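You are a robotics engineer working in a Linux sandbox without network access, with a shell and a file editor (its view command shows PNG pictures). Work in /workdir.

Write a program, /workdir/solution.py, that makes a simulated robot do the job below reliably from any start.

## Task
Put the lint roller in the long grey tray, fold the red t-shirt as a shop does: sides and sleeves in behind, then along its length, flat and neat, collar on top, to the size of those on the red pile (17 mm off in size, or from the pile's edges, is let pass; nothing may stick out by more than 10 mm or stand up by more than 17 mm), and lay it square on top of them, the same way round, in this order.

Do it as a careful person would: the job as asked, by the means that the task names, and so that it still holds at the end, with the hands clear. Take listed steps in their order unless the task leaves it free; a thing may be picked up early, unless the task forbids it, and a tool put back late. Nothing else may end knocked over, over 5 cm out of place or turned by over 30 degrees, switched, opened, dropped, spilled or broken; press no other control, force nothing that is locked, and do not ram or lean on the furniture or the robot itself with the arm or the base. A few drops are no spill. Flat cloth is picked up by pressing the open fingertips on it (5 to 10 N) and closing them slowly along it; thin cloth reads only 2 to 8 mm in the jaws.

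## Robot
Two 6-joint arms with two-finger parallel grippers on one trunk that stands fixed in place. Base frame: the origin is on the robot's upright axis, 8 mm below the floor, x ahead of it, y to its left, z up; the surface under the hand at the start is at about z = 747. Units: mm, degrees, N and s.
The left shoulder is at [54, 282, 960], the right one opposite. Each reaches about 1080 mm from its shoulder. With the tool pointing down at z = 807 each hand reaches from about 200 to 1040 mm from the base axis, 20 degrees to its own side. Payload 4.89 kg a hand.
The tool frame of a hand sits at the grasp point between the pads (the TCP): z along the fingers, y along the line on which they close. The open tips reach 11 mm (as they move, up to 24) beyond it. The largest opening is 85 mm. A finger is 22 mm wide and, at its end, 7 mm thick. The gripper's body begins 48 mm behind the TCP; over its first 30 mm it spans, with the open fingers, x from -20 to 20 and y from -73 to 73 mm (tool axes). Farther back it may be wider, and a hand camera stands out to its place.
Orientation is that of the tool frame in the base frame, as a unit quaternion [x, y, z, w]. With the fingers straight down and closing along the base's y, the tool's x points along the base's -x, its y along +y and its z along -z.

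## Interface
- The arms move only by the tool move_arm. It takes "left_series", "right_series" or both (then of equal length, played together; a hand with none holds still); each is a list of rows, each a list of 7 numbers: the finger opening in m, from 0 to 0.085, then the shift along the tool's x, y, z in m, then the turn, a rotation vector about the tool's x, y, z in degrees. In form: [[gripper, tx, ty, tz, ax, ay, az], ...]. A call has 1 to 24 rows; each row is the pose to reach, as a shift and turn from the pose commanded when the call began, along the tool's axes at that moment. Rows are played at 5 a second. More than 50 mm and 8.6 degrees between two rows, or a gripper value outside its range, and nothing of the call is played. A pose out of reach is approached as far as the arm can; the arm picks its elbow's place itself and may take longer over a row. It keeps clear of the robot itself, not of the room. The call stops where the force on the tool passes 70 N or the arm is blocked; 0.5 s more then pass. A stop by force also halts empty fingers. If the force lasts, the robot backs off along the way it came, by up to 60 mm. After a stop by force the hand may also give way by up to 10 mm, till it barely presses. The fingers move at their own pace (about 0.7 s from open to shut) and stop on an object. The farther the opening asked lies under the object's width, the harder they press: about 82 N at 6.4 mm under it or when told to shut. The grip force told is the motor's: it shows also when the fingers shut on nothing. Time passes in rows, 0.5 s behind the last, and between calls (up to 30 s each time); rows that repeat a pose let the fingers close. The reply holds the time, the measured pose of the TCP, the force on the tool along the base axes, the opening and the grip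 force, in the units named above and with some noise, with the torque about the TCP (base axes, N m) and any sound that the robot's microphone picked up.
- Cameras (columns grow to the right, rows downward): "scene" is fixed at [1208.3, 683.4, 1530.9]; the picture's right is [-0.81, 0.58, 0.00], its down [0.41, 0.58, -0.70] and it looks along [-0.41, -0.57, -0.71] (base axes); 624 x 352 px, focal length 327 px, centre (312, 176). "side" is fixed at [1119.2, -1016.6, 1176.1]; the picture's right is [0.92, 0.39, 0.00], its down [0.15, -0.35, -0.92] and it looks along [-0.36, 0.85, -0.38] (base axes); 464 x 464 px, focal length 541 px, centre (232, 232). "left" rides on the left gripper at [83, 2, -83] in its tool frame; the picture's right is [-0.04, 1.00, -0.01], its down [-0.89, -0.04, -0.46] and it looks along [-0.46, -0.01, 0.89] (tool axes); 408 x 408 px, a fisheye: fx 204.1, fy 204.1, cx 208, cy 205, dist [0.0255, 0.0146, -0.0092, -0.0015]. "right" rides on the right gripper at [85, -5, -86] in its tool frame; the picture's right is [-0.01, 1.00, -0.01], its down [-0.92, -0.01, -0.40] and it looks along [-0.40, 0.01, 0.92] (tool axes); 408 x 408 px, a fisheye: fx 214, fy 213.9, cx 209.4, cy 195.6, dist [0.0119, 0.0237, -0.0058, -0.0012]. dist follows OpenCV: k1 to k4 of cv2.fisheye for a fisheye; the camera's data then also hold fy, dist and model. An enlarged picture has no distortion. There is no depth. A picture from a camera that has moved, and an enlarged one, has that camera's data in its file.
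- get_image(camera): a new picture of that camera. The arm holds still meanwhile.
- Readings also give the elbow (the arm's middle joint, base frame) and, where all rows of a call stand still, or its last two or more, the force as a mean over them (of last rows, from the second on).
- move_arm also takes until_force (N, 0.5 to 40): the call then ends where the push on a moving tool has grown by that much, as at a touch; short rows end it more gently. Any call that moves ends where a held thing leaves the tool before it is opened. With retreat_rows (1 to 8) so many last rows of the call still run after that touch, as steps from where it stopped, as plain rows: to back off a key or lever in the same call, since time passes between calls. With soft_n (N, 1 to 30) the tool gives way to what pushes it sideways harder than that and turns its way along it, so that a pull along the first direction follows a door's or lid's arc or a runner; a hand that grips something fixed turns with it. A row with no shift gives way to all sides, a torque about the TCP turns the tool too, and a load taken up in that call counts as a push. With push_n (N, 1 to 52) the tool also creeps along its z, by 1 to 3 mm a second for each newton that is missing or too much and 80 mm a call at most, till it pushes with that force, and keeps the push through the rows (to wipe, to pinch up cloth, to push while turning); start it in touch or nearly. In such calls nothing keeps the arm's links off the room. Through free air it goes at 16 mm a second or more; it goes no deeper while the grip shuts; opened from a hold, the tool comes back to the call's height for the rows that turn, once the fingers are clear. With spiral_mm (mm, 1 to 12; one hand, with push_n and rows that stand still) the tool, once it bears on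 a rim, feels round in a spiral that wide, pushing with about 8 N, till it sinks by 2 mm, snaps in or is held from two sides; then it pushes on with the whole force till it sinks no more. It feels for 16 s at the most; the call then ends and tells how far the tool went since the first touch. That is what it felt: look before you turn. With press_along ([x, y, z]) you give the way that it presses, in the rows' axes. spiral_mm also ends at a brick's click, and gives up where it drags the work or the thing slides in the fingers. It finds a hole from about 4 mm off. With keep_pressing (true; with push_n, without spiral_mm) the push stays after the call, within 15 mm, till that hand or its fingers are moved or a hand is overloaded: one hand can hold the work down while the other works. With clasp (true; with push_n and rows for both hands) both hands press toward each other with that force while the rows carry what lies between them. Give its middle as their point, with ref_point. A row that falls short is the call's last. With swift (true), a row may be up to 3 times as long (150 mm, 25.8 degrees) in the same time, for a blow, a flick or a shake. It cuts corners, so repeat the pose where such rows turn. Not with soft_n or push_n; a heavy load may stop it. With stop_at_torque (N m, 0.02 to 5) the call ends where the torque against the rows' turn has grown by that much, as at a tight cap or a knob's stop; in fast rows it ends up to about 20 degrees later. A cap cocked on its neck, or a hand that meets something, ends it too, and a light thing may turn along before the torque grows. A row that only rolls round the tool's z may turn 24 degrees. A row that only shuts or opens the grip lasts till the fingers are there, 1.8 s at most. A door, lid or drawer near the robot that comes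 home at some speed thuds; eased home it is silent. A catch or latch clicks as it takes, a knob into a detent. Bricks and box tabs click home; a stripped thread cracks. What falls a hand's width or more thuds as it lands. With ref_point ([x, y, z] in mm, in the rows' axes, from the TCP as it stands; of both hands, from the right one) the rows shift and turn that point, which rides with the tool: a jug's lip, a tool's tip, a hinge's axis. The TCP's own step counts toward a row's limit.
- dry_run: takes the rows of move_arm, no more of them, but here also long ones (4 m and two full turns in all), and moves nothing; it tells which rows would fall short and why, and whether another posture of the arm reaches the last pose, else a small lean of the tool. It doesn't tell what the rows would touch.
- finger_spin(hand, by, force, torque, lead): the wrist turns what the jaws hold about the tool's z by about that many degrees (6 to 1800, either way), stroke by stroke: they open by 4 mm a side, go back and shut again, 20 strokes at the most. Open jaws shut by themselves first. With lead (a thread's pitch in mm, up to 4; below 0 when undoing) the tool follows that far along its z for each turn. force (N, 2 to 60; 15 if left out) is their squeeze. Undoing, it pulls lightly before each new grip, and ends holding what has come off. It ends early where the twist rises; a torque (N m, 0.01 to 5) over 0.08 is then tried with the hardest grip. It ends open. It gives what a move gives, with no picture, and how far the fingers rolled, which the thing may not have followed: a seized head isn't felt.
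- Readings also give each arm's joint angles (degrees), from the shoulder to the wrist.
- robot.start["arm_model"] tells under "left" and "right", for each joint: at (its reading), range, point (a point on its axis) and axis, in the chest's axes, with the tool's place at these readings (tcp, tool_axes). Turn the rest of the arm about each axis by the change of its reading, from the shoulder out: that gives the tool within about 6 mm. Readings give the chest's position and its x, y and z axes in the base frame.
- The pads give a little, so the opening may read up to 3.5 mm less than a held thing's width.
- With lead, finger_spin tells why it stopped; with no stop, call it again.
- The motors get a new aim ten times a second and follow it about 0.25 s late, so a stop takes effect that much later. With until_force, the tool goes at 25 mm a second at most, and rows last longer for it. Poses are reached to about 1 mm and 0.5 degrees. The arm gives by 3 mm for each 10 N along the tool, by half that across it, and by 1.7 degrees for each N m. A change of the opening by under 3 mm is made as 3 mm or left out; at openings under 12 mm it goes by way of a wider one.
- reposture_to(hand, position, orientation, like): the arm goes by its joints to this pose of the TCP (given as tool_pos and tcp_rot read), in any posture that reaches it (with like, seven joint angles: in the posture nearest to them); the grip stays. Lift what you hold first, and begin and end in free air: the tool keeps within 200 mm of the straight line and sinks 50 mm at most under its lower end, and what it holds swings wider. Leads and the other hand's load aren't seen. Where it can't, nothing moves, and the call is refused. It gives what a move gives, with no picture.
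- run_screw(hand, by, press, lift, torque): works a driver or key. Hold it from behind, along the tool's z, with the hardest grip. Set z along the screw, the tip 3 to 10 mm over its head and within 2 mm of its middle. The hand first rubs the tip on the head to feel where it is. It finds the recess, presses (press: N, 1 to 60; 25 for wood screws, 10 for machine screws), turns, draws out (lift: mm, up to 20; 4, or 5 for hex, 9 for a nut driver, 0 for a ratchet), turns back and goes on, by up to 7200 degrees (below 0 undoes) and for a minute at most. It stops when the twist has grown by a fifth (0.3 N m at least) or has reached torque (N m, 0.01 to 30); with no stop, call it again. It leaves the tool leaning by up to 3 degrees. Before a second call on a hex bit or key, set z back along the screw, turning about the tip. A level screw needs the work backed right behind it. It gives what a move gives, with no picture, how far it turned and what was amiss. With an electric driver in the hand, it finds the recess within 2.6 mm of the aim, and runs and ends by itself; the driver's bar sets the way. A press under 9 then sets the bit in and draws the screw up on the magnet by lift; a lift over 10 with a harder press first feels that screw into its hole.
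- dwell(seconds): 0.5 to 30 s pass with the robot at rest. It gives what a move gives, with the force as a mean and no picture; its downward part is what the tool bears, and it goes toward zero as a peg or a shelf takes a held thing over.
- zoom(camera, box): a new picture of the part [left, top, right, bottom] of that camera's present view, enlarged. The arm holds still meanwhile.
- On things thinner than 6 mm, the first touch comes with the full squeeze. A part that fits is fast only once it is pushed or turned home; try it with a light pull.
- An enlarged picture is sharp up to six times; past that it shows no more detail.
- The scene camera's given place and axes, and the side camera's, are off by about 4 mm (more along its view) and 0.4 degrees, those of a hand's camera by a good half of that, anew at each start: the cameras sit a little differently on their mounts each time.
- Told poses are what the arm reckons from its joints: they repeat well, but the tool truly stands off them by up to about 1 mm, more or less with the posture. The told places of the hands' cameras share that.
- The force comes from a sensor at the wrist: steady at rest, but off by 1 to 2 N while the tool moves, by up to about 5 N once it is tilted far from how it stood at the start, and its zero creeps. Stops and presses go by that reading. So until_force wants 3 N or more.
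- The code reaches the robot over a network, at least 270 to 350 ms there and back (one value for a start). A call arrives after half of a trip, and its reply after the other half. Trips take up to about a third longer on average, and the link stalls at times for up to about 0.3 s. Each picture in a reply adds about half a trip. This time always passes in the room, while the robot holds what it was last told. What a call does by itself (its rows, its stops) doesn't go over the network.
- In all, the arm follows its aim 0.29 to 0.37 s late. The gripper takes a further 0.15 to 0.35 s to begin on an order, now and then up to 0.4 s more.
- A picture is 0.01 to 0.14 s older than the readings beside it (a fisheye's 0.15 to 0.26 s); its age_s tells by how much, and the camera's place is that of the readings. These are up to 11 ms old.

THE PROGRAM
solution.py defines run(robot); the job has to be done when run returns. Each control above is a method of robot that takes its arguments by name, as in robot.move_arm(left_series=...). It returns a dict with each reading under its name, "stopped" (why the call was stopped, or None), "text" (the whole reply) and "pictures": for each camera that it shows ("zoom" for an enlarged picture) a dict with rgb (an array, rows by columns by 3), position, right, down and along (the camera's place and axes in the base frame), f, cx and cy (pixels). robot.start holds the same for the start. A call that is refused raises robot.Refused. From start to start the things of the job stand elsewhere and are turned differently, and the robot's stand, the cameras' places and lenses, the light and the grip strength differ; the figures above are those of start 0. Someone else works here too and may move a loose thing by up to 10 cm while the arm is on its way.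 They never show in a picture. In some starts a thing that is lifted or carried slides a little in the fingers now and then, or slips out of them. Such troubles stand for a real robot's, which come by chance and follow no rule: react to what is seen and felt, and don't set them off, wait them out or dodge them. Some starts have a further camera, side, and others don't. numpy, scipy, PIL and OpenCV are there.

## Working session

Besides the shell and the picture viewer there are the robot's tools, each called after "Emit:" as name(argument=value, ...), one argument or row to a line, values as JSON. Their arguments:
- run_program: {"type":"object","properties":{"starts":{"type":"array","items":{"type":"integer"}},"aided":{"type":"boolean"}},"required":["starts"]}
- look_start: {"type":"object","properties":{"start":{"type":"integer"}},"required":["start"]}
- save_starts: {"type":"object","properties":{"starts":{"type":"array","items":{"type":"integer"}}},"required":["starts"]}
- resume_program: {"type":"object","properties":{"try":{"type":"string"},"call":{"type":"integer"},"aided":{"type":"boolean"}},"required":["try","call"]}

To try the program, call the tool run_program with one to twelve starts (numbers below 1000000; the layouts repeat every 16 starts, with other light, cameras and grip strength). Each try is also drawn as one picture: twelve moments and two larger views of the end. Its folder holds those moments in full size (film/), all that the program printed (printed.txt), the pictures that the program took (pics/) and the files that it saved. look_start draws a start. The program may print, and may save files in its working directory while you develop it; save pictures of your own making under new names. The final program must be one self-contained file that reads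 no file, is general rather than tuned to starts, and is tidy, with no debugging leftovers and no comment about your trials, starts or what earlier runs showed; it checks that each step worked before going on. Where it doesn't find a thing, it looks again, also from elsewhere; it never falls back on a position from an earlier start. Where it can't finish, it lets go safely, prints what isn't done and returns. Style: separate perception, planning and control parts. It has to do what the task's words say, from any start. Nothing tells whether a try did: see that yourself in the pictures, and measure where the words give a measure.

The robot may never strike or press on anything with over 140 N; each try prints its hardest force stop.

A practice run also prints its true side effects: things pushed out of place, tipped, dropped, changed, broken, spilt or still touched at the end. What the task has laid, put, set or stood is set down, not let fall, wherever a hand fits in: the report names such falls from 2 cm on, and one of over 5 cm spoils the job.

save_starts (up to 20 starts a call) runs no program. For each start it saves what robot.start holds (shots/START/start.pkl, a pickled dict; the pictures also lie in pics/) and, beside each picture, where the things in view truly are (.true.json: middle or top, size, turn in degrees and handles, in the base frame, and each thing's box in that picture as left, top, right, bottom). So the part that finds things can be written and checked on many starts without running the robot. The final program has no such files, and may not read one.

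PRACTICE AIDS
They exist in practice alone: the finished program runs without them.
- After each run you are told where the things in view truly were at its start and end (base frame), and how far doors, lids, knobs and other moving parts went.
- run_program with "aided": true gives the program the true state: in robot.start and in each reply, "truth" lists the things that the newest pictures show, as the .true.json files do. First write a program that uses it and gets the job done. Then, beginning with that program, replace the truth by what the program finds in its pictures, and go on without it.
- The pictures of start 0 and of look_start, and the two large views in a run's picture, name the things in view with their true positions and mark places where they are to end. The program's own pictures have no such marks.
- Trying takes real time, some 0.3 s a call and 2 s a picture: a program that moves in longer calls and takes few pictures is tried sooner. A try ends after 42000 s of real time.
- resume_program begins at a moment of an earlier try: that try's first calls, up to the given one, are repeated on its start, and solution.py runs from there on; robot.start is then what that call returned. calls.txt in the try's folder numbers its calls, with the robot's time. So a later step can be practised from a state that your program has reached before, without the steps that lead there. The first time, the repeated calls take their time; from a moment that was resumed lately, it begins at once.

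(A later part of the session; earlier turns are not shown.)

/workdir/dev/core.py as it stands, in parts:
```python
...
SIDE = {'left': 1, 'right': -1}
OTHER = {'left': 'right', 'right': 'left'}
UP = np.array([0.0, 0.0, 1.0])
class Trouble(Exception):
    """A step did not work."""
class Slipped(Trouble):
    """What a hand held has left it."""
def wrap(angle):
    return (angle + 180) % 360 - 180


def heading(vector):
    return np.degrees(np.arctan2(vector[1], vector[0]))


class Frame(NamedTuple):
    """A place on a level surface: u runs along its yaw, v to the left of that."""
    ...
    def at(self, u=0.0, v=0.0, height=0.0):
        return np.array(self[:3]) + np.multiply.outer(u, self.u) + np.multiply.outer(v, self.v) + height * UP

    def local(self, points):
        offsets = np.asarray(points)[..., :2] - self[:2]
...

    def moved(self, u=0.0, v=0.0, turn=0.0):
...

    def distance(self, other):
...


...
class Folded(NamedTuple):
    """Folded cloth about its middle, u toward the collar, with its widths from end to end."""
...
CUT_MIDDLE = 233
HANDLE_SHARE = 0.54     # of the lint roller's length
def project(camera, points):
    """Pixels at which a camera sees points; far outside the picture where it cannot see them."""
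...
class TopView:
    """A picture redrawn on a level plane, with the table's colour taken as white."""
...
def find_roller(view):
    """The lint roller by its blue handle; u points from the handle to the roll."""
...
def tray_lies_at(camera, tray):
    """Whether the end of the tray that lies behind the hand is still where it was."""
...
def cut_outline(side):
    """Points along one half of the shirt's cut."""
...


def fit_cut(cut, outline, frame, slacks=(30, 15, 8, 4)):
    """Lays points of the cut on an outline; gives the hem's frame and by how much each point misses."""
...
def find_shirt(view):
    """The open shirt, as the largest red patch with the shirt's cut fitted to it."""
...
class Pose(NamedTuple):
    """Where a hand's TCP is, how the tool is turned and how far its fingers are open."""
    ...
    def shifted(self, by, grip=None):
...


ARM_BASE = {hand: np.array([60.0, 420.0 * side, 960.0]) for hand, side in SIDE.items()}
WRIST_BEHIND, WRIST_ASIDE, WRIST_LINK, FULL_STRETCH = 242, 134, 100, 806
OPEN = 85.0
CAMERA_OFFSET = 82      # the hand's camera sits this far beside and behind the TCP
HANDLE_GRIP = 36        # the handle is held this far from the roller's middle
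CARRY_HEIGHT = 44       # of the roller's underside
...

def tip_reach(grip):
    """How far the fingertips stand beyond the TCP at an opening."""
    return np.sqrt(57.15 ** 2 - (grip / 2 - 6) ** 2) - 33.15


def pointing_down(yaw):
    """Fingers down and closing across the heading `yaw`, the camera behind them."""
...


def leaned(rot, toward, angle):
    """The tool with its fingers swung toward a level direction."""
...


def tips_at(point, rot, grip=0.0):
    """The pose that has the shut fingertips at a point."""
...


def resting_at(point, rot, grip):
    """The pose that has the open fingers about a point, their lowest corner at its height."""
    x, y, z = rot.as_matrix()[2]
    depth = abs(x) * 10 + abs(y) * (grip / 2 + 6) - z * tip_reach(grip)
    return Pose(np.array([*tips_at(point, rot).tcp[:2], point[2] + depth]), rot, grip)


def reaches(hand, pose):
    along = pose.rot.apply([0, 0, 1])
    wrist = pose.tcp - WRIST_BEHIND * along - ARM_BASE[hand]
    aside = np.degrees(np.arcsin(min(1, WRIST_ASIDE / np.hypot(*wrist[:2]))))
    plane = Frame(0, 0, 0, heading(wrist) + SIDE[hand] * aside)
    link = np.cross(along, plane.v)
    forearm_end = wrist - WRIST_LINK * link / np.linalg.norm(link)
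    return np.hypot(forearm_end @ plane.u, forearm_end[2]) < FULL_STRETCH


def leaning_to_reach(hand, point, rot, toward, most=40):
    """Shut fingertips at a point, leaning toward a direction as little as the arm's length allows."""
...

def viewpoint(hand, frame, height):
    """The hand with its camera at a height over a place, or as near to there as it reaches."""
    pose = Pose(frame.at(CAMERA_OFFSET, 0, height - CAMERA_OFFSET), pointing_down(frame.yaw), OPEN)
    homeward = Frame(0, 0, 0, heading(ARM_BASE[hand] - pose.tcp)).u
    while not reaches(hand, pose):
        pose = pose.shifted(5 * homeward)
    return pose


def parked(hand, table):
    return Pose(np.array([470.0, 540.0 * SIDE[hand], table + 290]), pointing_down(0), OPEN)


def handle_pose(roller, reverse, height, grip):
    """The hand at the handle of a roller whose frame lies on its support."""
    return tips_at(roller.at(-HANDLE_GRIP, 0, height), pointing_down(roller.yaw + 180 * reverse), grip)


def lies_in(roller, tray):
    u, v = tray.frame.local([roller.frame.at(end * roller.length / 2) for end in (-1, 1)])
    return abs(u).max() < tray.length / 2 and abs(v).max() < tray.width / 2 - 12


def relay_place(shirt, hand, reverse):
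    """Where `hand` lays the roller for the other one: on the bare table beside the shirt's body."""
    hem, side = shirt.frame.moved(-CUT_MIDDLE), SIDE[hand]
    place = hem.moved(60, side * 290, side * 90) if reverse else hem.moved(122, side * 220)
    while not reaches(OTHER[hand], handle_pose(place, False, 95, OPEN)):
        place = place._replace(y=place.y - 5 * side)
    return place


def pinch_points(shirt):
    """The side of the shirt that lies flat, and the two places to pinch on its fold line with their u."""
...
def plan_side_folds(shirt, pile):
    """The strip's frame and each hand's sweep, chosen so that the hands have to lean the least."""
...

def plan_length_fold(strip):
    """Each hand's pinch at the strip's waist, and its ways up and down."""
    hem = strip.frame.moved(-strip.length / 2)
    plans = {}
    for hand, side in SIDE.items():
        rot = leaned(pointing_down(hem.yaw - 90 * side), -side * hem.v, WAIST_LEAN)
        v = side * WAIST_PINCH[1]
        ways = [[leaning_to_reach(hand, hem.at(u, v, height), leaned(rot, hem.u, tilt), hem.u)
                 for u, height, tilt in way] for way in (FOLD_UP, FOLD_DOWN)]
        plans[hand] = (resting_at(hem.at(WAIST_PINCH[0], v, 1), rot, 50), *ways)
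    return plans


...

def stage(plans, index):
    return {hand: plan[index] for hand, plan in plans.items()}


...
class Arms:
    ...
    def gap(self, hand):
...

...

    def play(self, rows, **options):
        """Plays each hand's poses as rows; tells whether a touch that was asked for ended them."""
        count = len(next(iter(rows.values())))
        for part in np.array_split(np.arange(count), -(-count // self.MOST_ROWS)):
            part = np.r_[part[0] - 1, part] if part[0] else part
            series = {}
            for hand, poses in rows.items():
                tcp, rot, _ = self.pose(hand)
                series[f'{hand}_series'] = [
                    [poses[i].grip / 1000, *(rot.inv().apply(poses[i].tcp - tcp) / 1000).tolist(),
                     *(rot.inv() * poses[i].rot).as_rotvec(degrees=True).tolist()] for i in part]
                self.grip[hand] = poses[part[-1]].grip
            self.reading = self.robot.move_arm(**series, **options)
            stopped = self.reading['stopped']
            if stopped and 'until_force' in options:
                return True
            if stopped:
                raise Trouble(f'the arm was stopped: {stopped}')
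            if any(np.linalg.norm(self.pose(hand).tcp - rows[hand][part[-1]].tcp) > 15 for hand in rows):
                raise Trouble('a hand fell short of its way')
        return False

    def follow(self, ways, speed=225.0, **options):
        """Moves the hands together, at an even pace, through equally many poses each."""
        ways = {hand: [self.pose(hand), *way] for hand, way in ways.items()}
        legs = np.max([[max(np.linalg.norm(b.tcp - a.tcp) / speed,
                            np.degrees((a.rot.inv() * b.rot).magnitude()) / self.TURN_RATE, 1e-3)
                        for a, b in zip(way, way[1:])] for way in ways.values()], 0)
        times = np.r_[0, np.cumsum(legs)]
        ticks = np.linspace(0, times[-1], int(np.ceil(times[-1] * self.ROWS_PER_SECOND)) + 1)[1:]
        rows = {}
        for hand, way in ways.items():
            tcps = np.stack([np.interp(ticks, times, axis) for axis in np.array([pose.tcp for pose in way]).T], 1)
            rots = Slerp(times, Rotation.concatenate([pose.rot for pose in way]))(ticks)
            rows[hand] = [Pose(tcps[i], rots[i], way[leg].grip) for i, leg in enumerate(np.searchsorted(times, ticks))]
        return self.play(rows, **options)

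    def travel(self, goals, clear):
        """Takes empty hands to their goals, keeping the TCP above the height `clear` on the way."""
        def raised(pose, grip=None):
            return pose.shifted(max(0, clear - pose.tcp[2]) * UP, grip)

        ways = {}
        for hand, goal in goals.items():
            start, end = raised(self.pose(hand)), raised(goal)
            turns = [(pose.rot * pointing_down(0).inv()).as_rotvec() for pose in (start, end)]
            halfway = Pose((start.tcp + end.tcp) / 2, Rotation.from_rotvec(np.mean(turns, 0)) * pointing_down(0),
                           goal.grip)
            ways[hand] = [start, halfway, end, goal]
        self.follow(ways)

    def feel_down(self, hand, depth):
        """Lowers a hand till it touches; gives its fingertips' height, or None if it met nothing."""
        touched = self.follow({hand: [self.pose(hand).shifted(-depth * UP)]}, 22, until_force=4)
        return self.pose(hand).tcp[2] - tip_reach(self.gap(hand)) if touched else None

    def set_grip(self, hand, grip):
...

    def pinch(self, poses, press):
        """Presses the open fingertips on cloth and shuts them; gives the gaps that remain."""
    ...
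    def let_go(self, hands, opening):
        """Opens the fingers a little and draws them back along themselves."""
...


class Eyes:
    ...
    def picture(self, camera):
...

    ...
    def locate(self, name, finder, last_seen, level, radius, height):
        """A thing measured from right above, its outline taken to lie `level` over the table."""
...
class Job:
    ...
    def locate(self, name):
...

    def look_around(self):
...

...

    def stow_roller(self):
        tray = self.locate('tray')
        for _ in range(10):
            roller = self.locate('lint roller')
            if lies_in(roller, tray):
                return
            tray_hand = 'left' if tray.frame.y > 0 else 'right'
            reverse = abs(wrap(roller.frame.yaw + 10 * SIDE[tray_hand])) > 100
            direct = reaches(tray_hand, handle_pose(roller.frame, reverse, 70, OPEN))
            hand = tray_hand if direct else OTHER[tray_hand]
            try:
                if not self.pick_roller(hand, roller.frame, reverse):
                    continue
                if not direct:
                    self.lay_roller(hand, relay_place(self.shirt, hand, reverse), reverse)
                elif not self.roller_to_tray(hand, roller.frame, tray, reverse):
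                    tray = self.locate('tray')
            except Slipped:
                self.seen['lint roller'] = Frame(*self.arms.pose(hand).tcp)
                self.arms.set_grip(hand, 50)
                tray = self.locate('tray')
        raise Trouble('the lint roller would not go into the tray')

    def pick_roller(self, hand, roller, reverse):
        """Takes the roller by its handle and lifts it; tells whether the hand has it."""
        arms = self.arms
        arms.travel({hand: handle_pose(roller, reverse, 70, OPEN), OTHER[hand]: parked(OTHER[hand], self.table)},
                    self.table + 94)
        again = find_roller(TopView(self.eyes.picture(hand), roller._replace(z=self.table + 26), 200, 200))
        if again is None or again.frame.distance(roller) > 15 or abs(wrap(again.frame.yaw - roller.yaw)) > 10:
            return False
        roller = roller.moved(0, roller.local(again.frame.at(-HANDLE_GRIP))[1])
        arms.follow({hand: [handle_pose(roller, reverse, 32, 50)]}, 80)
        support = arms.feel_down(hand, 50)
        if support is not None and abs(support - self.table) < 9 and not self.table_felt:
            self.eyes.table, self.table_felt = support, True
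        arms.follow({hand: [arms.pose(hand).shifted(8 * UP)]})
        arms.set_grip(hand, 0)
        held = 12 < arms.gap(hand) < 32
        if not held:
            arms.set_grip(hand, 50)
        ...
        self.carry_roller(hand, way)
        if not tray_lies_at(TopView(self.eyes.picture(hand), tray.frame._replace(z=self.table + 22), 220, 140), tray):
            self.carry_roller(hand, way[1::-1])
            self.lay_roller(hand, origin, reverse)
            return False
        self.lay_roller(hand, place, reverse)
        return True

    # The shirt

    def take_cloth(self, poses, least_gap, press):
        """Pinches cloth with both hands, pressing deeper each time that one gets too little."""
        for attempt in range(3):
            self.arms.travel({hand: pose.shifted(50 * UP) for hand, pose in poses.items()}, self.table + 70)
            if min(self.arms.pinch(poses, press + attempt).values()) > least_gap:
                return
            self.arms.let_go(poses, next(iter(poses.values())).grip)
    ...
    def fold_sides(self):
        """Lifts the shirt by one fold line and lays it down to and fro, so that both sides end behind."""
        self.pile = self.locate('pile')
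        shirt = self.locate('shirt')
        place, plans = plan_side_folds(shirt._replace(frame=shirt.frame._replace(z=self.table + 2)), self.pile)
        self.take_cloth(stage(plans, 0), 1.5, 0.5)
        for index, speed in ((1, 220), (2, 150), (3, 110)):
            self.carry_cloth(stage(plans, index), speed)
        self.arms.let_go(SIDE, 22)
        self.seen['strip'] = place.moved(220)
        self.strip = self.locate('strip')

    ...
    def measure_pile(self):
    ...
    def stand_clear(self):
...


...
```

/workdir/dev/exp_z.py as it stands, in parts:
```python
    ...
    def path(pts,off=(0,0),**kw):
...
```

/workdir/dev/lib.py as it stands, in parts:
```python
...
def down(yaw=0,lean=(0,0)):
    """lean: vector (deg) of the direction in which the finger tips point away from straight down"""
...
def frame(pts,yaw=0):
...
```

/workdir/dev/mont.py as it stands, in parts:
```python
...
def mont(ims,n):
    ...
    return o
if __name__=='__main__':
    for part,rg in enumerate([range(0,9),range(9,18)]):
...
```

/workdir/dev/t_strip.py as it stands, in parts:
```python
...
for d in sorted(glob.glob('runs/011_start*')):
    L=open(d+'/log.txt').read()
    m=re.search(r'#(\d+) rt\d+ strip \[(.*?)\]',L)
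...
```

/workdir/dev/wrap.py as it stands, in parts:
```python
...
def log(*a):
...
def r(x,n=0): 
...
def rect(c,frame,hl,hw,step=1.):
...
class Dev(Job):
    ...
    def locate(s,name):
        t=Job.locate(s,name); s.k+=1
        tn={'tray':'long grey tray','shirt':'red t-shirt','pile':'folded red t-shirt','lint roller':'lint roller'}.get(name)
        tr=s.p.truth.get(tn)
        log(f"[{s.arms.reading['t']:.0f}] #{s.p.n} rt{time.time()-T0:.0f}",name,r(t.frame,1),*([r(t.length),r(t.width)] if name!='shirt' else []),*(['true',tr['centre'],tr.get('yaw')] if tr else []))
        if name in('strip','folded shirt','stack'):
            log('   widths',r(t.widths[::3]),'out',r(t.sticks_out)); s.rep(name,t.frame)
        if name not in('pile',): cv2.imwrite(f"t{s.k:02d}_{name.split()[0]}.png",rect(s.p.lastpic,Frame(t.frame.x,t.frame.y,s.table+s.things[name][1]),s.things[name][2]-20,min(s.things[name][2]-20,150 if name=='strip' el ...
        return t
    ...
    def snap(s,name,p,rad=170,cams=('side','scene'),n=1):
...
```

View /workdir/dev/a.png

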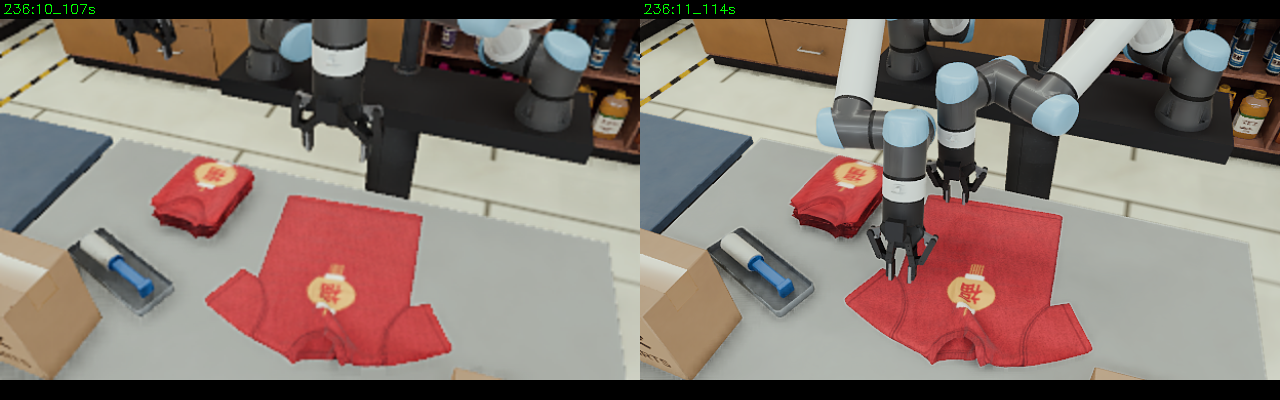

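```bash
cd /workdir; sed -n 25,32p runs/002_start0/solution.py; tail -12 runs/002_start0/printed.txt | cut -c1-900
```

```text
    z=robot.zoom(camera='left',box=[50,50,358,358])
    print(time.time()-t0,z['text'],{a:(b.shape if a=='rgb' else b) for a,b in z['pictures']['zoom'].items()})
    r=robot.dry_run(left_series=[[0.085,-0.5,0,0.2,0,0,0]])
    print(r)
right_tcp_rot: [0.0, 1.0, 0.0, 0.0]
right_ft_force: [0.0, -0.2, 0.1]
right_torque: [0.02, 0.0, 0.0]
right_finger_gap: 85.3
right_grasp_force: 0.1
right_joint angles: [1.7, 6.0, 0.0, 104.4, 110.4, 90.0, 1.7]
right_elbow: [104.1, -412.1, 1383.0]
left joints allow a turn about the tool's z of: [190.0, -150.0]
chest position: [-0.1, -0.1, 960.0]
chest axes: [[1.0, 0.0, 0.0], [0.0, 1.0, 0.0], [0.0, 0.0, 1.0]] dict_keys(['stopped', 'text', 't', 'left_tool_pos', 'left_tcp_rot', 'left_ft_force', 'left_torque', 'left_finger_gap', 'left_grasp_force', 'left_joint angles', 'left_elbow', 'right_tool_pos', 'right_tcp_rot', 'right_ft_force', 'right_torque', 'right_finger_gap', 'right_grasp_force', 'right_joint angles', 'right_elbow', "left joints allow a turn about the tool's z of", 'chest position', 'chest axes', 'truth', 'pictures']) dict_keys([])
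0.8276340961456299 0.82 times; it has an f, cx and cy of its own {'position': array([ 569.5,   61.8, 1096.1]), 'right': array([0.0372, 0.9993, 0.0112]), 'down': array([ 0.8875, -0.0382,  0.4593]), 'along': array([ 0.4594, -0.0072, -0.8882]), 'f': 168.3, 'cx': 212.4, 'cy': 206.0, 'age_s': 0.231, 'rgb': (408, 408, 3)}
{'stopped': None, 'text': 'left hand would fall short: row 1 (row 1: joint 3 at its end (1 is at the shoulder); short by 283.0 mm and 0.0 degrees; no clear posture reaches the last pose from here)', 'left hand would fall short': 'row 1 (row 1: joint 3 at its end (1 is at the shoulder); short by 283.0 mm and 0.0 degrees; no clear posture reaches the last pose from here)', 'truth': [{'name': 'lint roller', 'centre': [896.0, 390.0, 771.0], 'size': [46.0, 222.0, 46.0], 'yaw': -151.0, 'tilt': 0, 'foot_top_z': [747.0, 794.0]}, {'name': 'roller tray', 'top': [903.0, -479.0, 751.0], 'size': [256.0, 90.0], 'yaw': -93.0}, {'name': 'red t-shirt', 'centre': [781.0, -26.0, 750.0], 'corners': [[889.0, 229.0, 750.0], [545.0, 134.0, 749.0], [554.0, -199.0, 750.0], [902.0, -276.0, 750.0]], 'top_z': 756.0, 'own_corners': [[545.0, 134.0, 749.0], [554.0, -199.0, 750.0], [902.0, -276.0, 750.0], [889.0, 229.0
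```

```bash
cd /workdir; cat > dev/t_shirt.py <<'EOF'
import sys,glob,pickle,time,re; sys.path.insert(0,'/workdir/dev')
from wrap import *
from mont import mont
ims=[]
for d in sorted(glob.glob(sys.argv[1])):
    L=open(d+'/log.txt').read(); ms=re.findall(r'#(\d+) rt\d+ shirt \[(.*?)\]',L)
    n,fr=ms[-1]
    c,t=pickle.load(open(glob.glob(f'{d}/c{int(n):03d}*')[0],'rb')); F=Frame(*map(float,fr.split(',')))._replace(yaw=0)
    F=F._replace(z=t['long grey tray']['foot_top_z'][0]+3 if 'long grey tray' in t else F.z+3)
    sh=find_shirt(TopView(c,F,330,330)); side,ps=pinch_points(sh)
    im=np.ascontiguousarray(rect(c,F,280,290,1.5))
    px=lambda p:(int((290-F.local(p)[1])/1.5),int((280-F.local(p)[0])/1.5))
    hem,_=fit_cut(cut_outline(side),sh.outline,sh.frame.moved(-CUT_MIDDLE),(15,8,4))
    for p in hem.at(*cut_outline(side).T): cv2.circle(im,px(p),0,(255,0,0))
    for f,u in ps: cv2.circle(im,px(f.at()),4,(0,255,0),2)
    for q in t['red t-shirt']['own_corners']+[t['red t-shirt']['neck']]: cv2.circle(im,px(np.array(q)),2,(0,0,0),1)
    cv2.putText(im,d[-3:]+f' u{ps[0][1]}',(3,13),0,0.45,(0,0,0),1); ims.append(im)
cv2.imwrite('dev/a.png',mont(ims,4))
EOF
python3 dev/t_shirt.py 'runs/011*'
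```

```text
(no output)
```

View /workdir/dev/a.png

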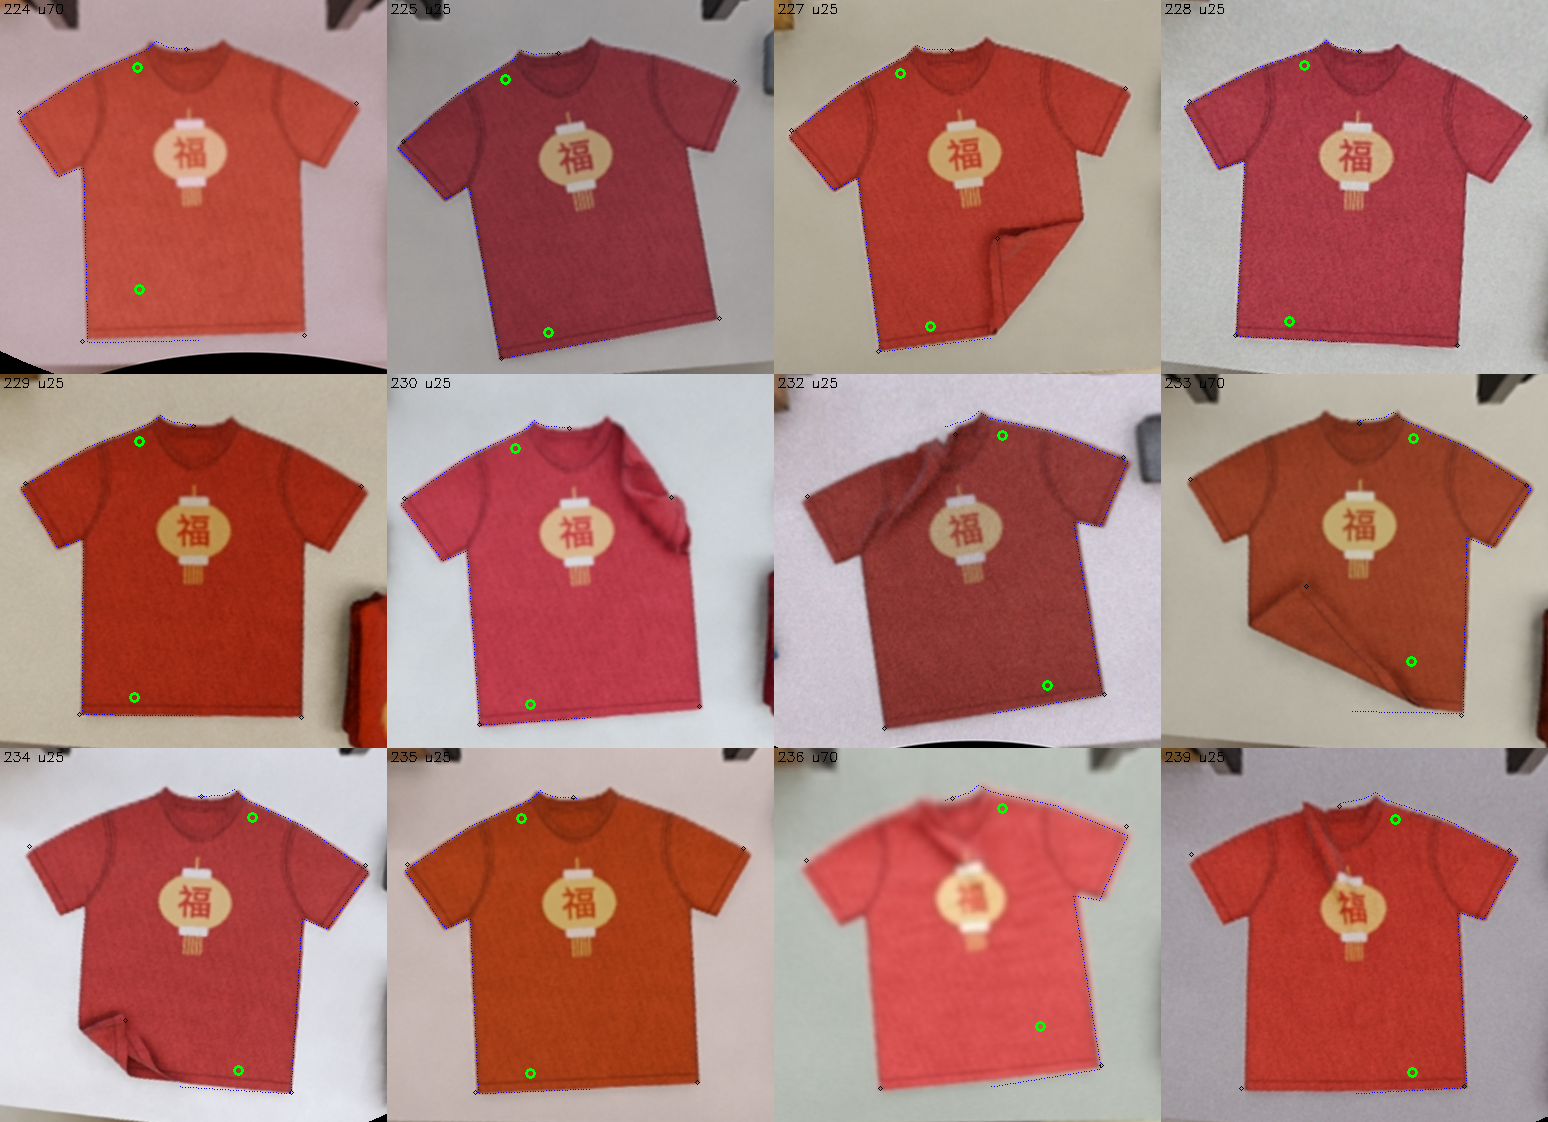

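```bash
cd /workdir; cat > dev/st.py <<'EOF'
import sys,glob,pickle,time,re; sys.path.insert(0,'/workdir/dev')
from wrap import *
from mont import mont
def relief(cs,P,hl=135,hw=120,hs=np.arange(-6,62,1.5)):
    u,v=np.meshgrid(np.arange(hl,-hl,-1.),np.arange(hw,-hw,-1.),indexing='ij')
    gs=[np.log(c['rgb'].astype(np.float32).sum(-1)+10) for c in cs]
    S=[]
    B=lambda x,s:cv2.GaussianBlur(x,(0,0),s)
    for h in hs:
        a,b=[cv2.remap(g,project(c,P.at(u,v,h)).astype(np.float32)-.5,None,cv2.INTER_LINEAR) for g,c in zip(gs,cs)]
        a,b=[B(x,.8)-B(x,2.5) for x in (a,b)]
        a,b=[x/np.sqrt(B(x*x,2)+1e-5) for x in (a,b)]
        S.append(B(a*b,5))
    S=ndimage.gaussian_filter1d(np.array(S),1,axis=0); H=hs[S.argmax(0)]; Q=S.max(0)
    H=ndimage.median_filter(H,7)
    pts=P.at(u,v); pts[...,2]+=H
    im=cv2.remap(cs[0]['rgb'],project(cs[0],pts).astype(np.float32)-.5,None,cv2.INTER_LINEAR)[...,::-1]
    return H,Q,im
def show(f):
    cs,P=pickle.load(open(f,'rb')); H,Q,im=relief(cs,P)
    red=(im[...,2].astype(int)-im[...,1])>0.2*im[...,2]; red=ndimage.binary_fill_holes(red)
    ok=(Q>0.3)&red
    col=cv2.applyColorMap(np.uint8(np.clip(H/50,0,1)*255),cv2.COLORMAP_TURBO); col[~ok]=0
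    for lv in (10,20,30,40):
        m=(H>lv)&ok; col[m&~ndimage.binary_erosion((H>lv))]=255 if lv>=30 else 90
    inn=ndimage.binary_erosion(ok,iterations=3)
    t='%s med%.0f p90 %.0f max%.0f'%(f.split('start')[-1].replace('stereo_','')[:-4],*np.percentile(H[inn],[50,90,99.7]))
    cv2.putText(col,t,(2,12),0,0.42,(255,255,255),1)
    return np.vstack([im,col])
if __name__=='__main__':
    ims=[show(f) for f in sys.argv[2:]]
    cv2.imwrite('dev/a.png',mont(ims,int(sys.argv[1])))
EOF
time python3 dev/st.py 6 runs/011_start22[57]/stereo_*.pkl runs/011_start22[48]/stereo_a.pkl
```

```text
real	0m2.256s
user	0m2.314s
sys	0m0.144s
```

View /workdir/dev/a.png

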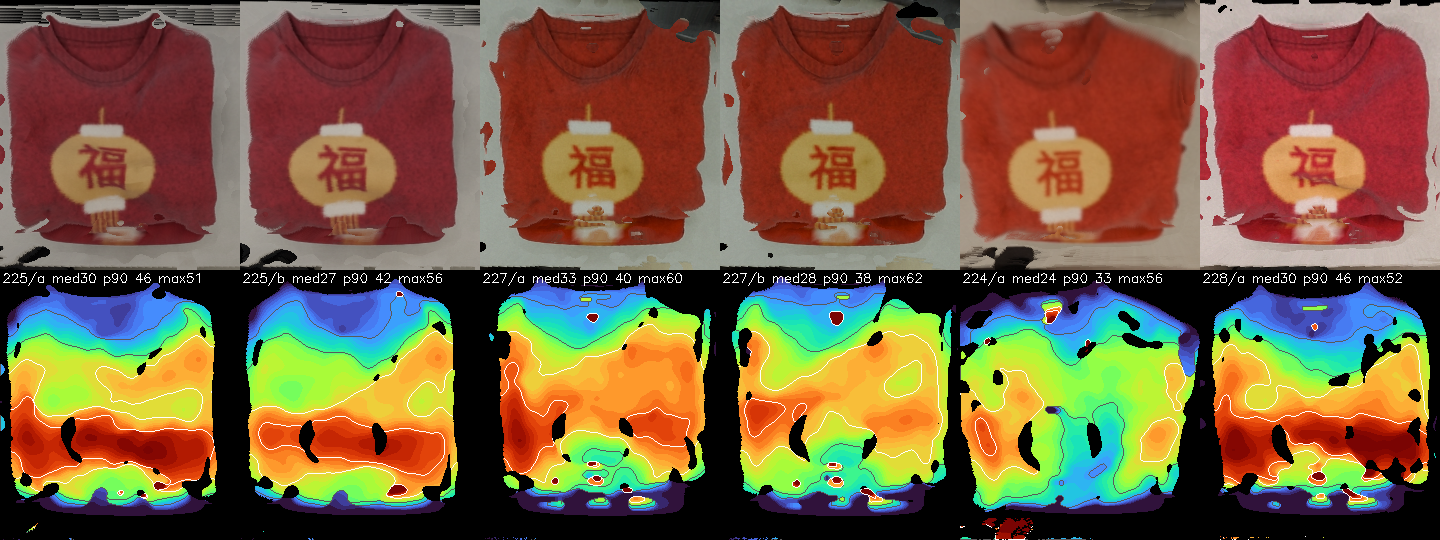

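```bash
cd /workdir; python3 - <<'EOF'
s=open('dev/core.py').read()
def swap(a,b,new):
    global s
    i=s.index(a); j=s.index(b,i); s=s[:i]+new+s[j:]
swap("HANDLE_GRIP = 36","def tip_reach",'''ROLL_BALANCE = 0.14     # the roller balances this share of its length from its middle, on the roll
CARRY_HEIGHT = 47       # of the roller's underside
PILE_CLEARANCE = 215    # from the pile's edge to the middle of the folding place
WRIST_CLEARANCE = 265   # between the wrists while one hand works behind the other

# Side folds. For the hem and the shoulder: the pinch on the shirt as (u, v), then the way of the
# fingertips as (across the finished strip, height, tilt), out to lay the lower flap and back to
# lay the body on it with the other flap turned under.
HEM_SWEEP = ((25, 92),
             ((205, 370, 0), (145, 345, 0), (45, 290, 0), (-55, 225, 0), (-105, 185, 0)),
             ((-80, 160, 0), (-50, 135, 3), (-14, 100, 10), (14, 64, 20), (45, 47, 25), (65, 29, 28), (76, 10, 30)))
SHOULDER_SWEEP = ((412, 86),
                  ((198, 370, 0), (138, 345, 0), (38, 290, 0), (-62, 225, 0), (-112, 185, 0)),
                  ((-98, 158, 0), (-75, 137, 3), (-25, 112, 8), (18, 80, 15), (47, 55, 22), (64, 31, 26), (74, 10, 28)))
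UPTURNED_HEM = 30       # the hem's pinch moves up by this much where the hem lies turned over

# Length fold: the pinches on the strip as (u, v), and the way of the fingertips as (u, height, tilt).
WAIST_PINCH = (205, 58)
FOLD_UP = ((235, 45, 0), (300, 130, 8), (355, 197, 15), (380, 205, 15))
FOLD_DOWN = ((305, 192, 15), (240, 165, 15), (175, 105, 15), (143, 48, 22), (130, 15, 30))
WAIST_LEAN = 10

# Carrying the folded shirt by its fold: the bite as (into the fold, tilt, opening), then the way of the
# fingertips as (u, height, tilt), up from the middle of the shirt and down to the middle of the pile.
FOLD_BITE = (22, 40, 50)
CARRY_UP = ((-80, 50, 40), (-45, 110, 45), (10, 170, 55), (40, 215, 65))
CARRY_DOWN = ((100, 235, 65), (95, 203, 65), (68, 186, 65), (15, 160, 60), (-45, 103, 50), (-75, 48, 42), (-88, 15, 38))


''')
swap("def viewpoint(","def parked(",'''def within_reach(hand, pose):
    """A pose, drawn toward the arm's base as far as it must be to be reached."""
    homeward = Frame(0, 0, 0, heading(ARM_BASE[hand] - pose.tcp)).u
    while not reaches(hand, pose):
        pose = pose.shifted(5 * homeward)
    return pose


def viewpoint(hand, frame, height):
    """The hand with its camera at a height over a place, or as near to there as it reaches."""
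    return within_reach(hand, Pose(frame.at(CAMERA_OFFSET, 0, height - CAMERA_OFFSET), pointing_down(frame.yaw), OPEN))


''')
swap("def handle_pose(","def lies_in(",'''def roll_pose(hand, hold, height, grip=0.0):
    """The fingers on both sides of a roll that lies along `hold`, leaning across it if they must."""
    point = hold.at(height=height)
    outward = hold.v * np.copysign(1, (point - ARM_BASE[hand]) @ hold.v)
    return leaning_to_reach(hand, point, pointing_down(hold.yaw), outward, 20)._replace(grip=grip)


def can_take(hand, hold, height=70):
    try:
        return bool(roll_pose(hand, hold, height))
    except Trouble:
        return False


''')
swap("def relay_place(","def plan_length_fold(",'''def relay_place(shirt, hand, ahead):
    """Where `hand` lays the roller for the other one: on the bare table beside the shirt's body."""
    place = shirt.frame.moved(120 - CUT_MIDDLE + ahead, 225 * SIDE[hand])
    while not can_take(OTHER[hand], place.moved(15, 15 * SIDE[hand])):
        place = place._replace(y=place.y - 5 * SIDE[hand])
    return place


def pinch_points(shirt):
    """The side of the shirt that lies flat, and the two places to pinch on its fold line with their u."""
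    hem = shirt.frame.moved(-CUT_MIDDLE)
    fits = {side: fit_cut(cut_outline(side), shirt.outline, hem, (15, 8, 4)) for side in (1, -1)}
    disorder = {side: np.mean(np.clip(misses - 3, 0, 10)) for side, (_, misses) in fits.items()}
    side = 1 if disorder[1] < disorder[-1] + 0.1 else -1
    hem, cut = fits[side][0], cut_outline(side)
    corner = fit_cut(cut[(cut[:, 0] < 200) & (abs(cut[:, 1]) > 105)], shirt.outline, hem, (10, 4))[0]
    sleeve = fit_cut(cut[cut[:, 0] > 160], shirt.outline, hem, (6, 4))[0]
    hem_upturned = cKDTree(shirt.outline).query(corner.at(0, 60 * side)[:2])[0] > 9
    (hem_u, hem_v), (shoulder_u, shoulder_v) = HEM_SWEEP[0], SHOULDER_SWEEP[0]
    return side, [(Frame(*part.at(u, side * v), hem.yaw), u) for part, u, v in
                  ((corner, hem_u + UPTURNED_HEM * hem_upturned, hem_v), (sleeve, shoulder_u, shoulder_v))]


def sweep(hand, pinch, u, ways, strip, side, lean):
    """One hand's pinch, lift, way out and way back for the side folds."""
    def pose(frame, along, across, height, tilt):
        rot = leaned(leaned(pointing_down(frame.yaw), frame.u, lean), -side * frame.v, tilt)
        return leaning_to_reach(hand, frame.at(along, side * across, height), rot, -SIDE[hand] * frame.v,
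                                20 if height > 120 else 0)

    start = resting_at(pinch.at(), pose(pinch, 0, 0, 55, 0).rot, 30)
    lift = [pose(pinch, 0, -5, 40, 0), pose(pinch, 0, -20, 150, 0), pose(strip, u, 75, 310, 0)]
    out, back = ([pose(strip, u, *step) for step in way] for way in ways)
    return start, lift + out[:1], out[1:], back


def side_fold_plans(shirt, pile):
    """Frames for the strip, each with the hands' sweeps; first those in which the hands lean the least."""
    side, pinches = pinch_points(shirt)
    hem = shirt.frame.moved(-CUT_MIDDLE)
    least_y = pile.frame.y + pile.width / 2 + PILE_CLEARANCE
    strips = [hem.moved(abs(turn), shift, turn) for shift in range(-120, 181, 20) for turn in (-7, 0, 7)]
    strips = sorted((strip for strip in strips if strip.at(200)[1] > least_y),
                    key=lambda strip: abs(strip.at(200)[1] - 20) + 4 * abs(strip.yaw - pile.frame.yaw))
    for leans in ((0, 26), (12, 26), (12, 30), (18, 34), (22, 38), (26, 42)):
        for strip, far in itertools.product(strips[:16], SIDE):
            try:
                plans = {hand: sweep(hand, *pinch, ways[1:], strip, side, lean) for hand, pinch, ways, lean
                         in zip((OTHER[far], far), pinches, (HEM_SWEEP, SHOULDER_SWEEP), leans)}
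            except Trouble:
                continue
            if np.linalg.norm(wrist_of(plans['left'][0]) - wrist_of(plans['right'][0])) > WRIST_CLEARANCE:
                yield strip, plans


''')
s=s.replace('''def reaches(hand, pose):
    along = pose.rot.apply([0, 0, 1])
    wrist = pose.tcp - WRIST_BEHIND * along - ARM_BASE[hand]
''','''def wrist_of(pose):
    return pose.tcp - pose.rot.apply([0, 0, WRIST_BEHIND])


def reaches(hand, pose):
    wrist = wrist_of(pose) - ARM_BASE[hand]
''').replace("link = np.cross(along, plane.v)","link = np.cross(pose.rot.apply([0, 0, 1]), plane.v)")
swap("def plan_length_fold(","def stage(",'''def abreast(hand, frame, lean, tilt):
    """The tool closing along a frame, its camera outward and its fingers swung inward and ahead."""
    side = SIDE[hand]
    return leaned(leaned(pointing_down(frame.yaw - 90 * side), -side * frame.v, lean), frame.u, tilt)


def way_abreast(hand, frame, lean, steps):
    return [leaning_to_reach(hand, frame.at(u, SIDE[hand] * WAIST_PINCH[1], height),
                             abreast(hand, frame, lean, tilt), frame.u, min(40, 80 - tilt))
            for u, height, tilt in steps]


def plan_length_fold(strip):
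    """Each hand's pinch at the strip's waist, and its ways up and down."""
    hem = strip.frame.moved(-strip.length / 2)
    return {hand: (resting_at(hem.at(WAIST_PINCH[0], side * WAIST_PINCH[1], 1), abreast(hand, hem, WAIST_LEAN, 0), 50),
                   *(way_abreast(hand, hem, WAIST_LEAN, steps) for steps in (FOLD_UP, FOLD_DOWN)))
            for hand, side in SIDE.items()}


def plan_landing(pile):
    """The hands' inward lean and their ways down to the pile, begun as far ahead as both reach."""
    for farthest, lean in itertools.product(range(CARRY_DOWN[0][0], 0, -10), (20, 28, 36)):
        steps = [(min(u, farthest - 4 * number), *rest) for number, (u, *rest) in enumerate(CARRY_DOWN)]
        try:
            return lean, {hand: way_abreast(hand, pile, lean, steps) for hand in SIDE}
        except Trouble:
            continue
    raise Trouble('the pile lies out of reach')


def plan_carry(packet, pile):
    """Each hand's bite on the fold of the folded shirt, and its ways up, over and down."""
    lean, landing = plan_landing(pile.frame)
    depth, tilt, opening = FOLD_BITE
    top = (CARRY_UP[-1][0], pile.frame.z - packet.frame.z + CARRY_DOWN[0][1], CARRY_UP[-1][2])
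    return {hand: (resting_at(packet.frame.at(depth - packet.length / 2, side * WAIST_PINCH[1]),
                              abreast(hand, packet.frame, lean, tilt), opening),
                   way_abreast(hand, packet.frame, lean, (*CARRY_UP, top)), landing[hand][:1], landing[hand][1:])
            for hand, side in SIDE.items()}


''')
swap("    def play(self","    def follow(",'''    def series(self, rows):
        """Each hand's poses as shifts and turns from where it is."""
        series = {}
        for hand, poses in rows.items():
            tcp, rot, _ = self.pose(hand)
            series[f'{hand}_series'] = [[pose.grip / 1000, *(rot.inv().apply(pose.tcp - tcp) / 1000).tolist(),
                                         *(rot.inv() * pose.rot).as_rotvec(degrees=True).tolist()] for pose in poses]
        return series

    def could_follow(self, ways):
        return 'short' not in self.robot.dry_run(**self.series(ways))['text']

    def play(self, rows, **options):
        """Plays each hand's poses as rows; tells whether a touch that was asked for ended them."""
        count = len(next(iter(rows.values())))
        for part in np.array_split(np.arange(count), -(-count // self.MOST_ROWS)):
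            poses = {hand: rows[hand][max(0, part[0] - 1):part[-1] + 1] for hand in rows}
            self.reading = self.robot.move_arm(**self.series(poses), **options)
            self.grip.update({hand: poses[hand][-1].grip for hand in poses})
            stopped = self.reading['stopped']
            if stopped and 'until_force' in options:
                return True
            if stopped:
                raise Trouble(f'the arm was stopped: {stopped}')
            if any(np.linalg.norm(self.pose(hand).tcp - poses[hand][-1].tcp) > 15 for hand in poses):
                raise Trouble('a hand fell short of its way')
        return False

''')
s=s.replace("start, end = raised(self.pose(hand)), raised(goal)","start, end = raised(hand, self.pose(hand)), raised(hand, goal)")
s=s.replace('''        def raised(pose, grip=None):
            return pose.shifted(max(0, clear - pose.tcp[2]) * UP, grip)
''','''        def raised(hand, pose):
            return within_reach(hand, pose.shifted((clear - pose.tcp[2]) * UP)) if pose.tcp[2] < clear else pose
''')
swap("    def stow_roller(","    # The shirt",'''    def stow_roller(self):
        """Puts the roller in the tray; where the tray's hand cannot reach it, the other one brings it nearer."""
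        tray, tray_stays = self.locate('tray'), False
        for _ in range(12):
            roller = self.locate('lint roller')
            if roller.frame.distance(tray.frame) < tray.length / 2 and lies_in(roller, self.locate('tray')):
                return
            tray_hand = 'left' if tray.frame.y > 0 else 'right'
            turn = 180 * (abs(wrap(roller.frame.yaw - 10 * SIDE[tray_hand])) > 90)
            hold = roller.frame.moved(ROLL_BALANCE * roller.length, 0, turn)
            ahead = -hold.local(roller.frame.at())[0]
            hand = tray_hand if can_take(tray_hand, hold) else OTHER[tray_hand]
            try:
                if not self.pick_roller(hand, roller, hold):
                    continue
                if hand != tray_hand:
                    self.lay_roller(hand, relay_place(self.shirt, hand, ahead))
                    continue
                if self.roller_to_tray(hand, hold, tray, ahead, tray_stays):
                    continue
            except Slipped:
                self.seen['lint roller'] = Frame(*self.arms.pose(hand).tcp)
                self.arms.set_grip(hand, 60)
            former, tray = tray, self.locate('tray')
            tray_stays = tray.frame.distance(former.frame) < 8
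        raise Trouble('the lint roller would not go into the tray')

    def pick_roller(self, hand, roller, hold):
        """Takes the roller where it balances and lifts it; tells whether the hand has it."""
        arms = self.arms
        arms.travel({hand: roll_pose(hand, hold, 70, OPEN), OTHER[hand]: parked(OTHER[hand], self.table)},
                    self.table + 94)
        again = find_roller(TopView(self.eyes.picture(hand), hold._replace(z=self.table + 26), 200, 200))
        if again is None:
            return False
        along, across = roller.frame.local(again.frame.at((HANDLE_SHARE - 1) * again.length / 2))
        if np.hypot(along + (1 - HANDLE_SHARE) * roller.length / 2, across) > 18:
            return False
        arms.follow({hand: [roll_pose(hand, hold, 52, 68)]}, 80)
        support = arms.feel_down(hand, 70)
        if support is not None and abs(support - self.table) < 9 and not self.table_felt:
            self.eyes.table, self.table_felt = support, True
        arms.follow({hand: [arms.pose(hand).shifted(9 * UP)]})
        arms.set_grip(hand, 0)
        held = 30 < arms.gap(hand) < 58
        if held:
            self.carry_roller(hand, [arms.pose(hand).shifted(CARRY_HEIGHT * UP)], 100)
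        else:
            arms.set_grip(hand, 68)
            arms.follow({hand: [arms.pose(hand).shifted(60 * UP)]})
        return held

    def carry_roller(self, hand, way, speed=180):
        try:
            self.arms.follow({hand: way}, speed)
        finally:
            if self.arms.gap(hand) < 10:
                raise Slipped('the lint roller slipped out')

    def lay_roller(self, hand, place):
        """Sets the held roller down at a place by touch, and lets go of it."""
        place = place._replace(z=self.table)
        self.carry_roller(hand, [roll_pose(hand, place, 5 + CARRY_HEIGHT)])
        for _ in range(2):
            touch = self.arms.feel_down(hand, CARRY_HEIGHT + 10)
            if touch is None or touch < self.table + 18:
                break
        self.arms.set_grip(hand, max(40, self.arms.gap(hand)) + 15)
        self.arms.follow({hand: [self.arms.pose(hand).shifted(60 * UP)]}, 150)
        self.seen['lint roller'] = place

    def roller_to_tray(self, hand, origin, tray, ahead, tray_stays):
        """Brings the roller in past the pile; takes it back to `origin` if the tray has been moved."""
        place = tray.frame.moved(ahead)._replace(z=self.table)
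        gate = Frame(min(place.x, 900), place.y - 280 * SIDE[hand], self.table, place.yaw)
        halfway = Frame(*(origin.at() + gate.at()) / 2)
        way = [within_reach(hand, tips_at(frame.at(height=5 + CARRY_HEIGHT), pointing_down(frame.yaw)))
               for frame in (halfway, gate) if (origin.y - gate.y) * SIDE[hand] < 0]
        self.carry_roller(hand, way + [roll_pose(hand, place, 5 + CARRY_HEIGHT)])
        rim = tray._replace(frame=tray.frame._replace(z=self.table + 22))
        arrived = tray_stays or tray_lies_at(self.eyes.picture(hand), rim)
        if way and not arrived:
            self.carry_roller(hand, way[::-1])
        self.lay_roller(hand, place if arrived else origin)
        return arrived

''')
s=s.replace('''        place, plans = plan_side_folds(shirt._replace(frame=shirt.frame._replace(z=self.table + 2)), self.pile)
''','''        options = side_fold_plans(shirt._replace(frame=shirt.frame._replace(z=self.table + 2)), self.pile)
        self.stand_clear()
        for place, plans in options:
            if self.arms.could_follow({hand: [plan[0], *itertools.chain(*plan[1:])] for hand, plan in plans.items()}):
                break
        else:
            raise Trouble('the shirt lies out of reach')
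''')
s=s.replace('''        return self.pose(hand).tcp[2] - tip_reach(self.gap(hand)) if touched else None''','''        tcp, rot, _ = self.pose(hand)
        return tcp[2] - tip_depth(rot, self.gap(hand)) if touched else None''')
swap("def resting_at(","def wrist_of(",'''def tip_depth(rot, grip):
    """How far the lowest corner of the fingertips lies under the TCP."""
    x, y, z = rot.as_matrix()[2]
    return abs(x) * 10 + abs(y) * (grip / 2 + 6) - z * tip_reach(grip)


def resting_at(point, rot, grip):
    """The pose that has the open fingers about a point, their lowest corner at its height."""
    return Pose(np.array([*tips_at(point, rot).tcp[:2], point[2] + tip_depth(rot, grip)]), rot, grip)


''')
open('dev/core.py','w').write(s)
EOF
cat > solution.py <<'EOF'
import sys; sys.path.insert(0,'/workdir/dev')
from wrap import *
@guarded
def run(robot):
    j=Dev(robot); j.look_around(); j.stow_roller(); log('table felt',j.table)
    j.measure_pile(); sh=j.locate('shirt'); j.stand_clear()
    def dry(plans):
        t=j.p.dry_run(**j.arms.series({h:[p[0],*itertools.chain(*p[1:])] for h,p in plans.items()}))['text']; return t
    t0=time.process_time()
    for k,(place,plans) in enumerate(side_fold_plans(sh._replace(frame=sh.frame._replace(z=j.table+2)),j.pile)):
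        t=dry(plans); log('side',r(place),[(h,r(np.degrees(np.arccos(-p[0].rot.as_matrix()[2,2])))) for h,p in plans.items()],'%.1fs'%(time.process_time()-t0),t[:400])
        if 'short' not in t or k>5: break
    strip=Folded(place.moved(218),436,np.array([176.]),0,True)
    log('length',dry(plan_length_fold(strip))[:600])
    lean,l=plan_landing(j.pile.frame); log('landing',lean,[r(j.pile.frame.local(p.tcp+p.rot.apply([0,0,24]))[0]) for p in l['left']])
    plans=plan_carry(strip._replace(length=230),j.pile)
    log('carry',dry(plans)[:600])
    up={h:[q.shifted(45*UP) if i in(0,1,2,len(qs)-1) else q for i,q in enumerate(qs)] for h,p in plans.items() for qs in [[p[0],*itertools.chain(*p[1:])]]}
    j.arms.travel({h:q[0].shifted(30*UP) for h,q in up.items()},j.table+120)
    j.arms.follow({h:q[1:] for h,q in up.items()})
    j.snap('land',j.pile.frame.at(0,0,100),450,('scene',))
    j.arms.let_go(SIDE,30); j.arms.travel({h:parked(h,j.table) for h in SIDE},j.table+170); log('ok')
EOF
python3 -c "
import sys; sys.path.insert(0,'dev'); import core"; python3 dev/t_shirt.py 'runs/011*'
```

```text
(no output)
```

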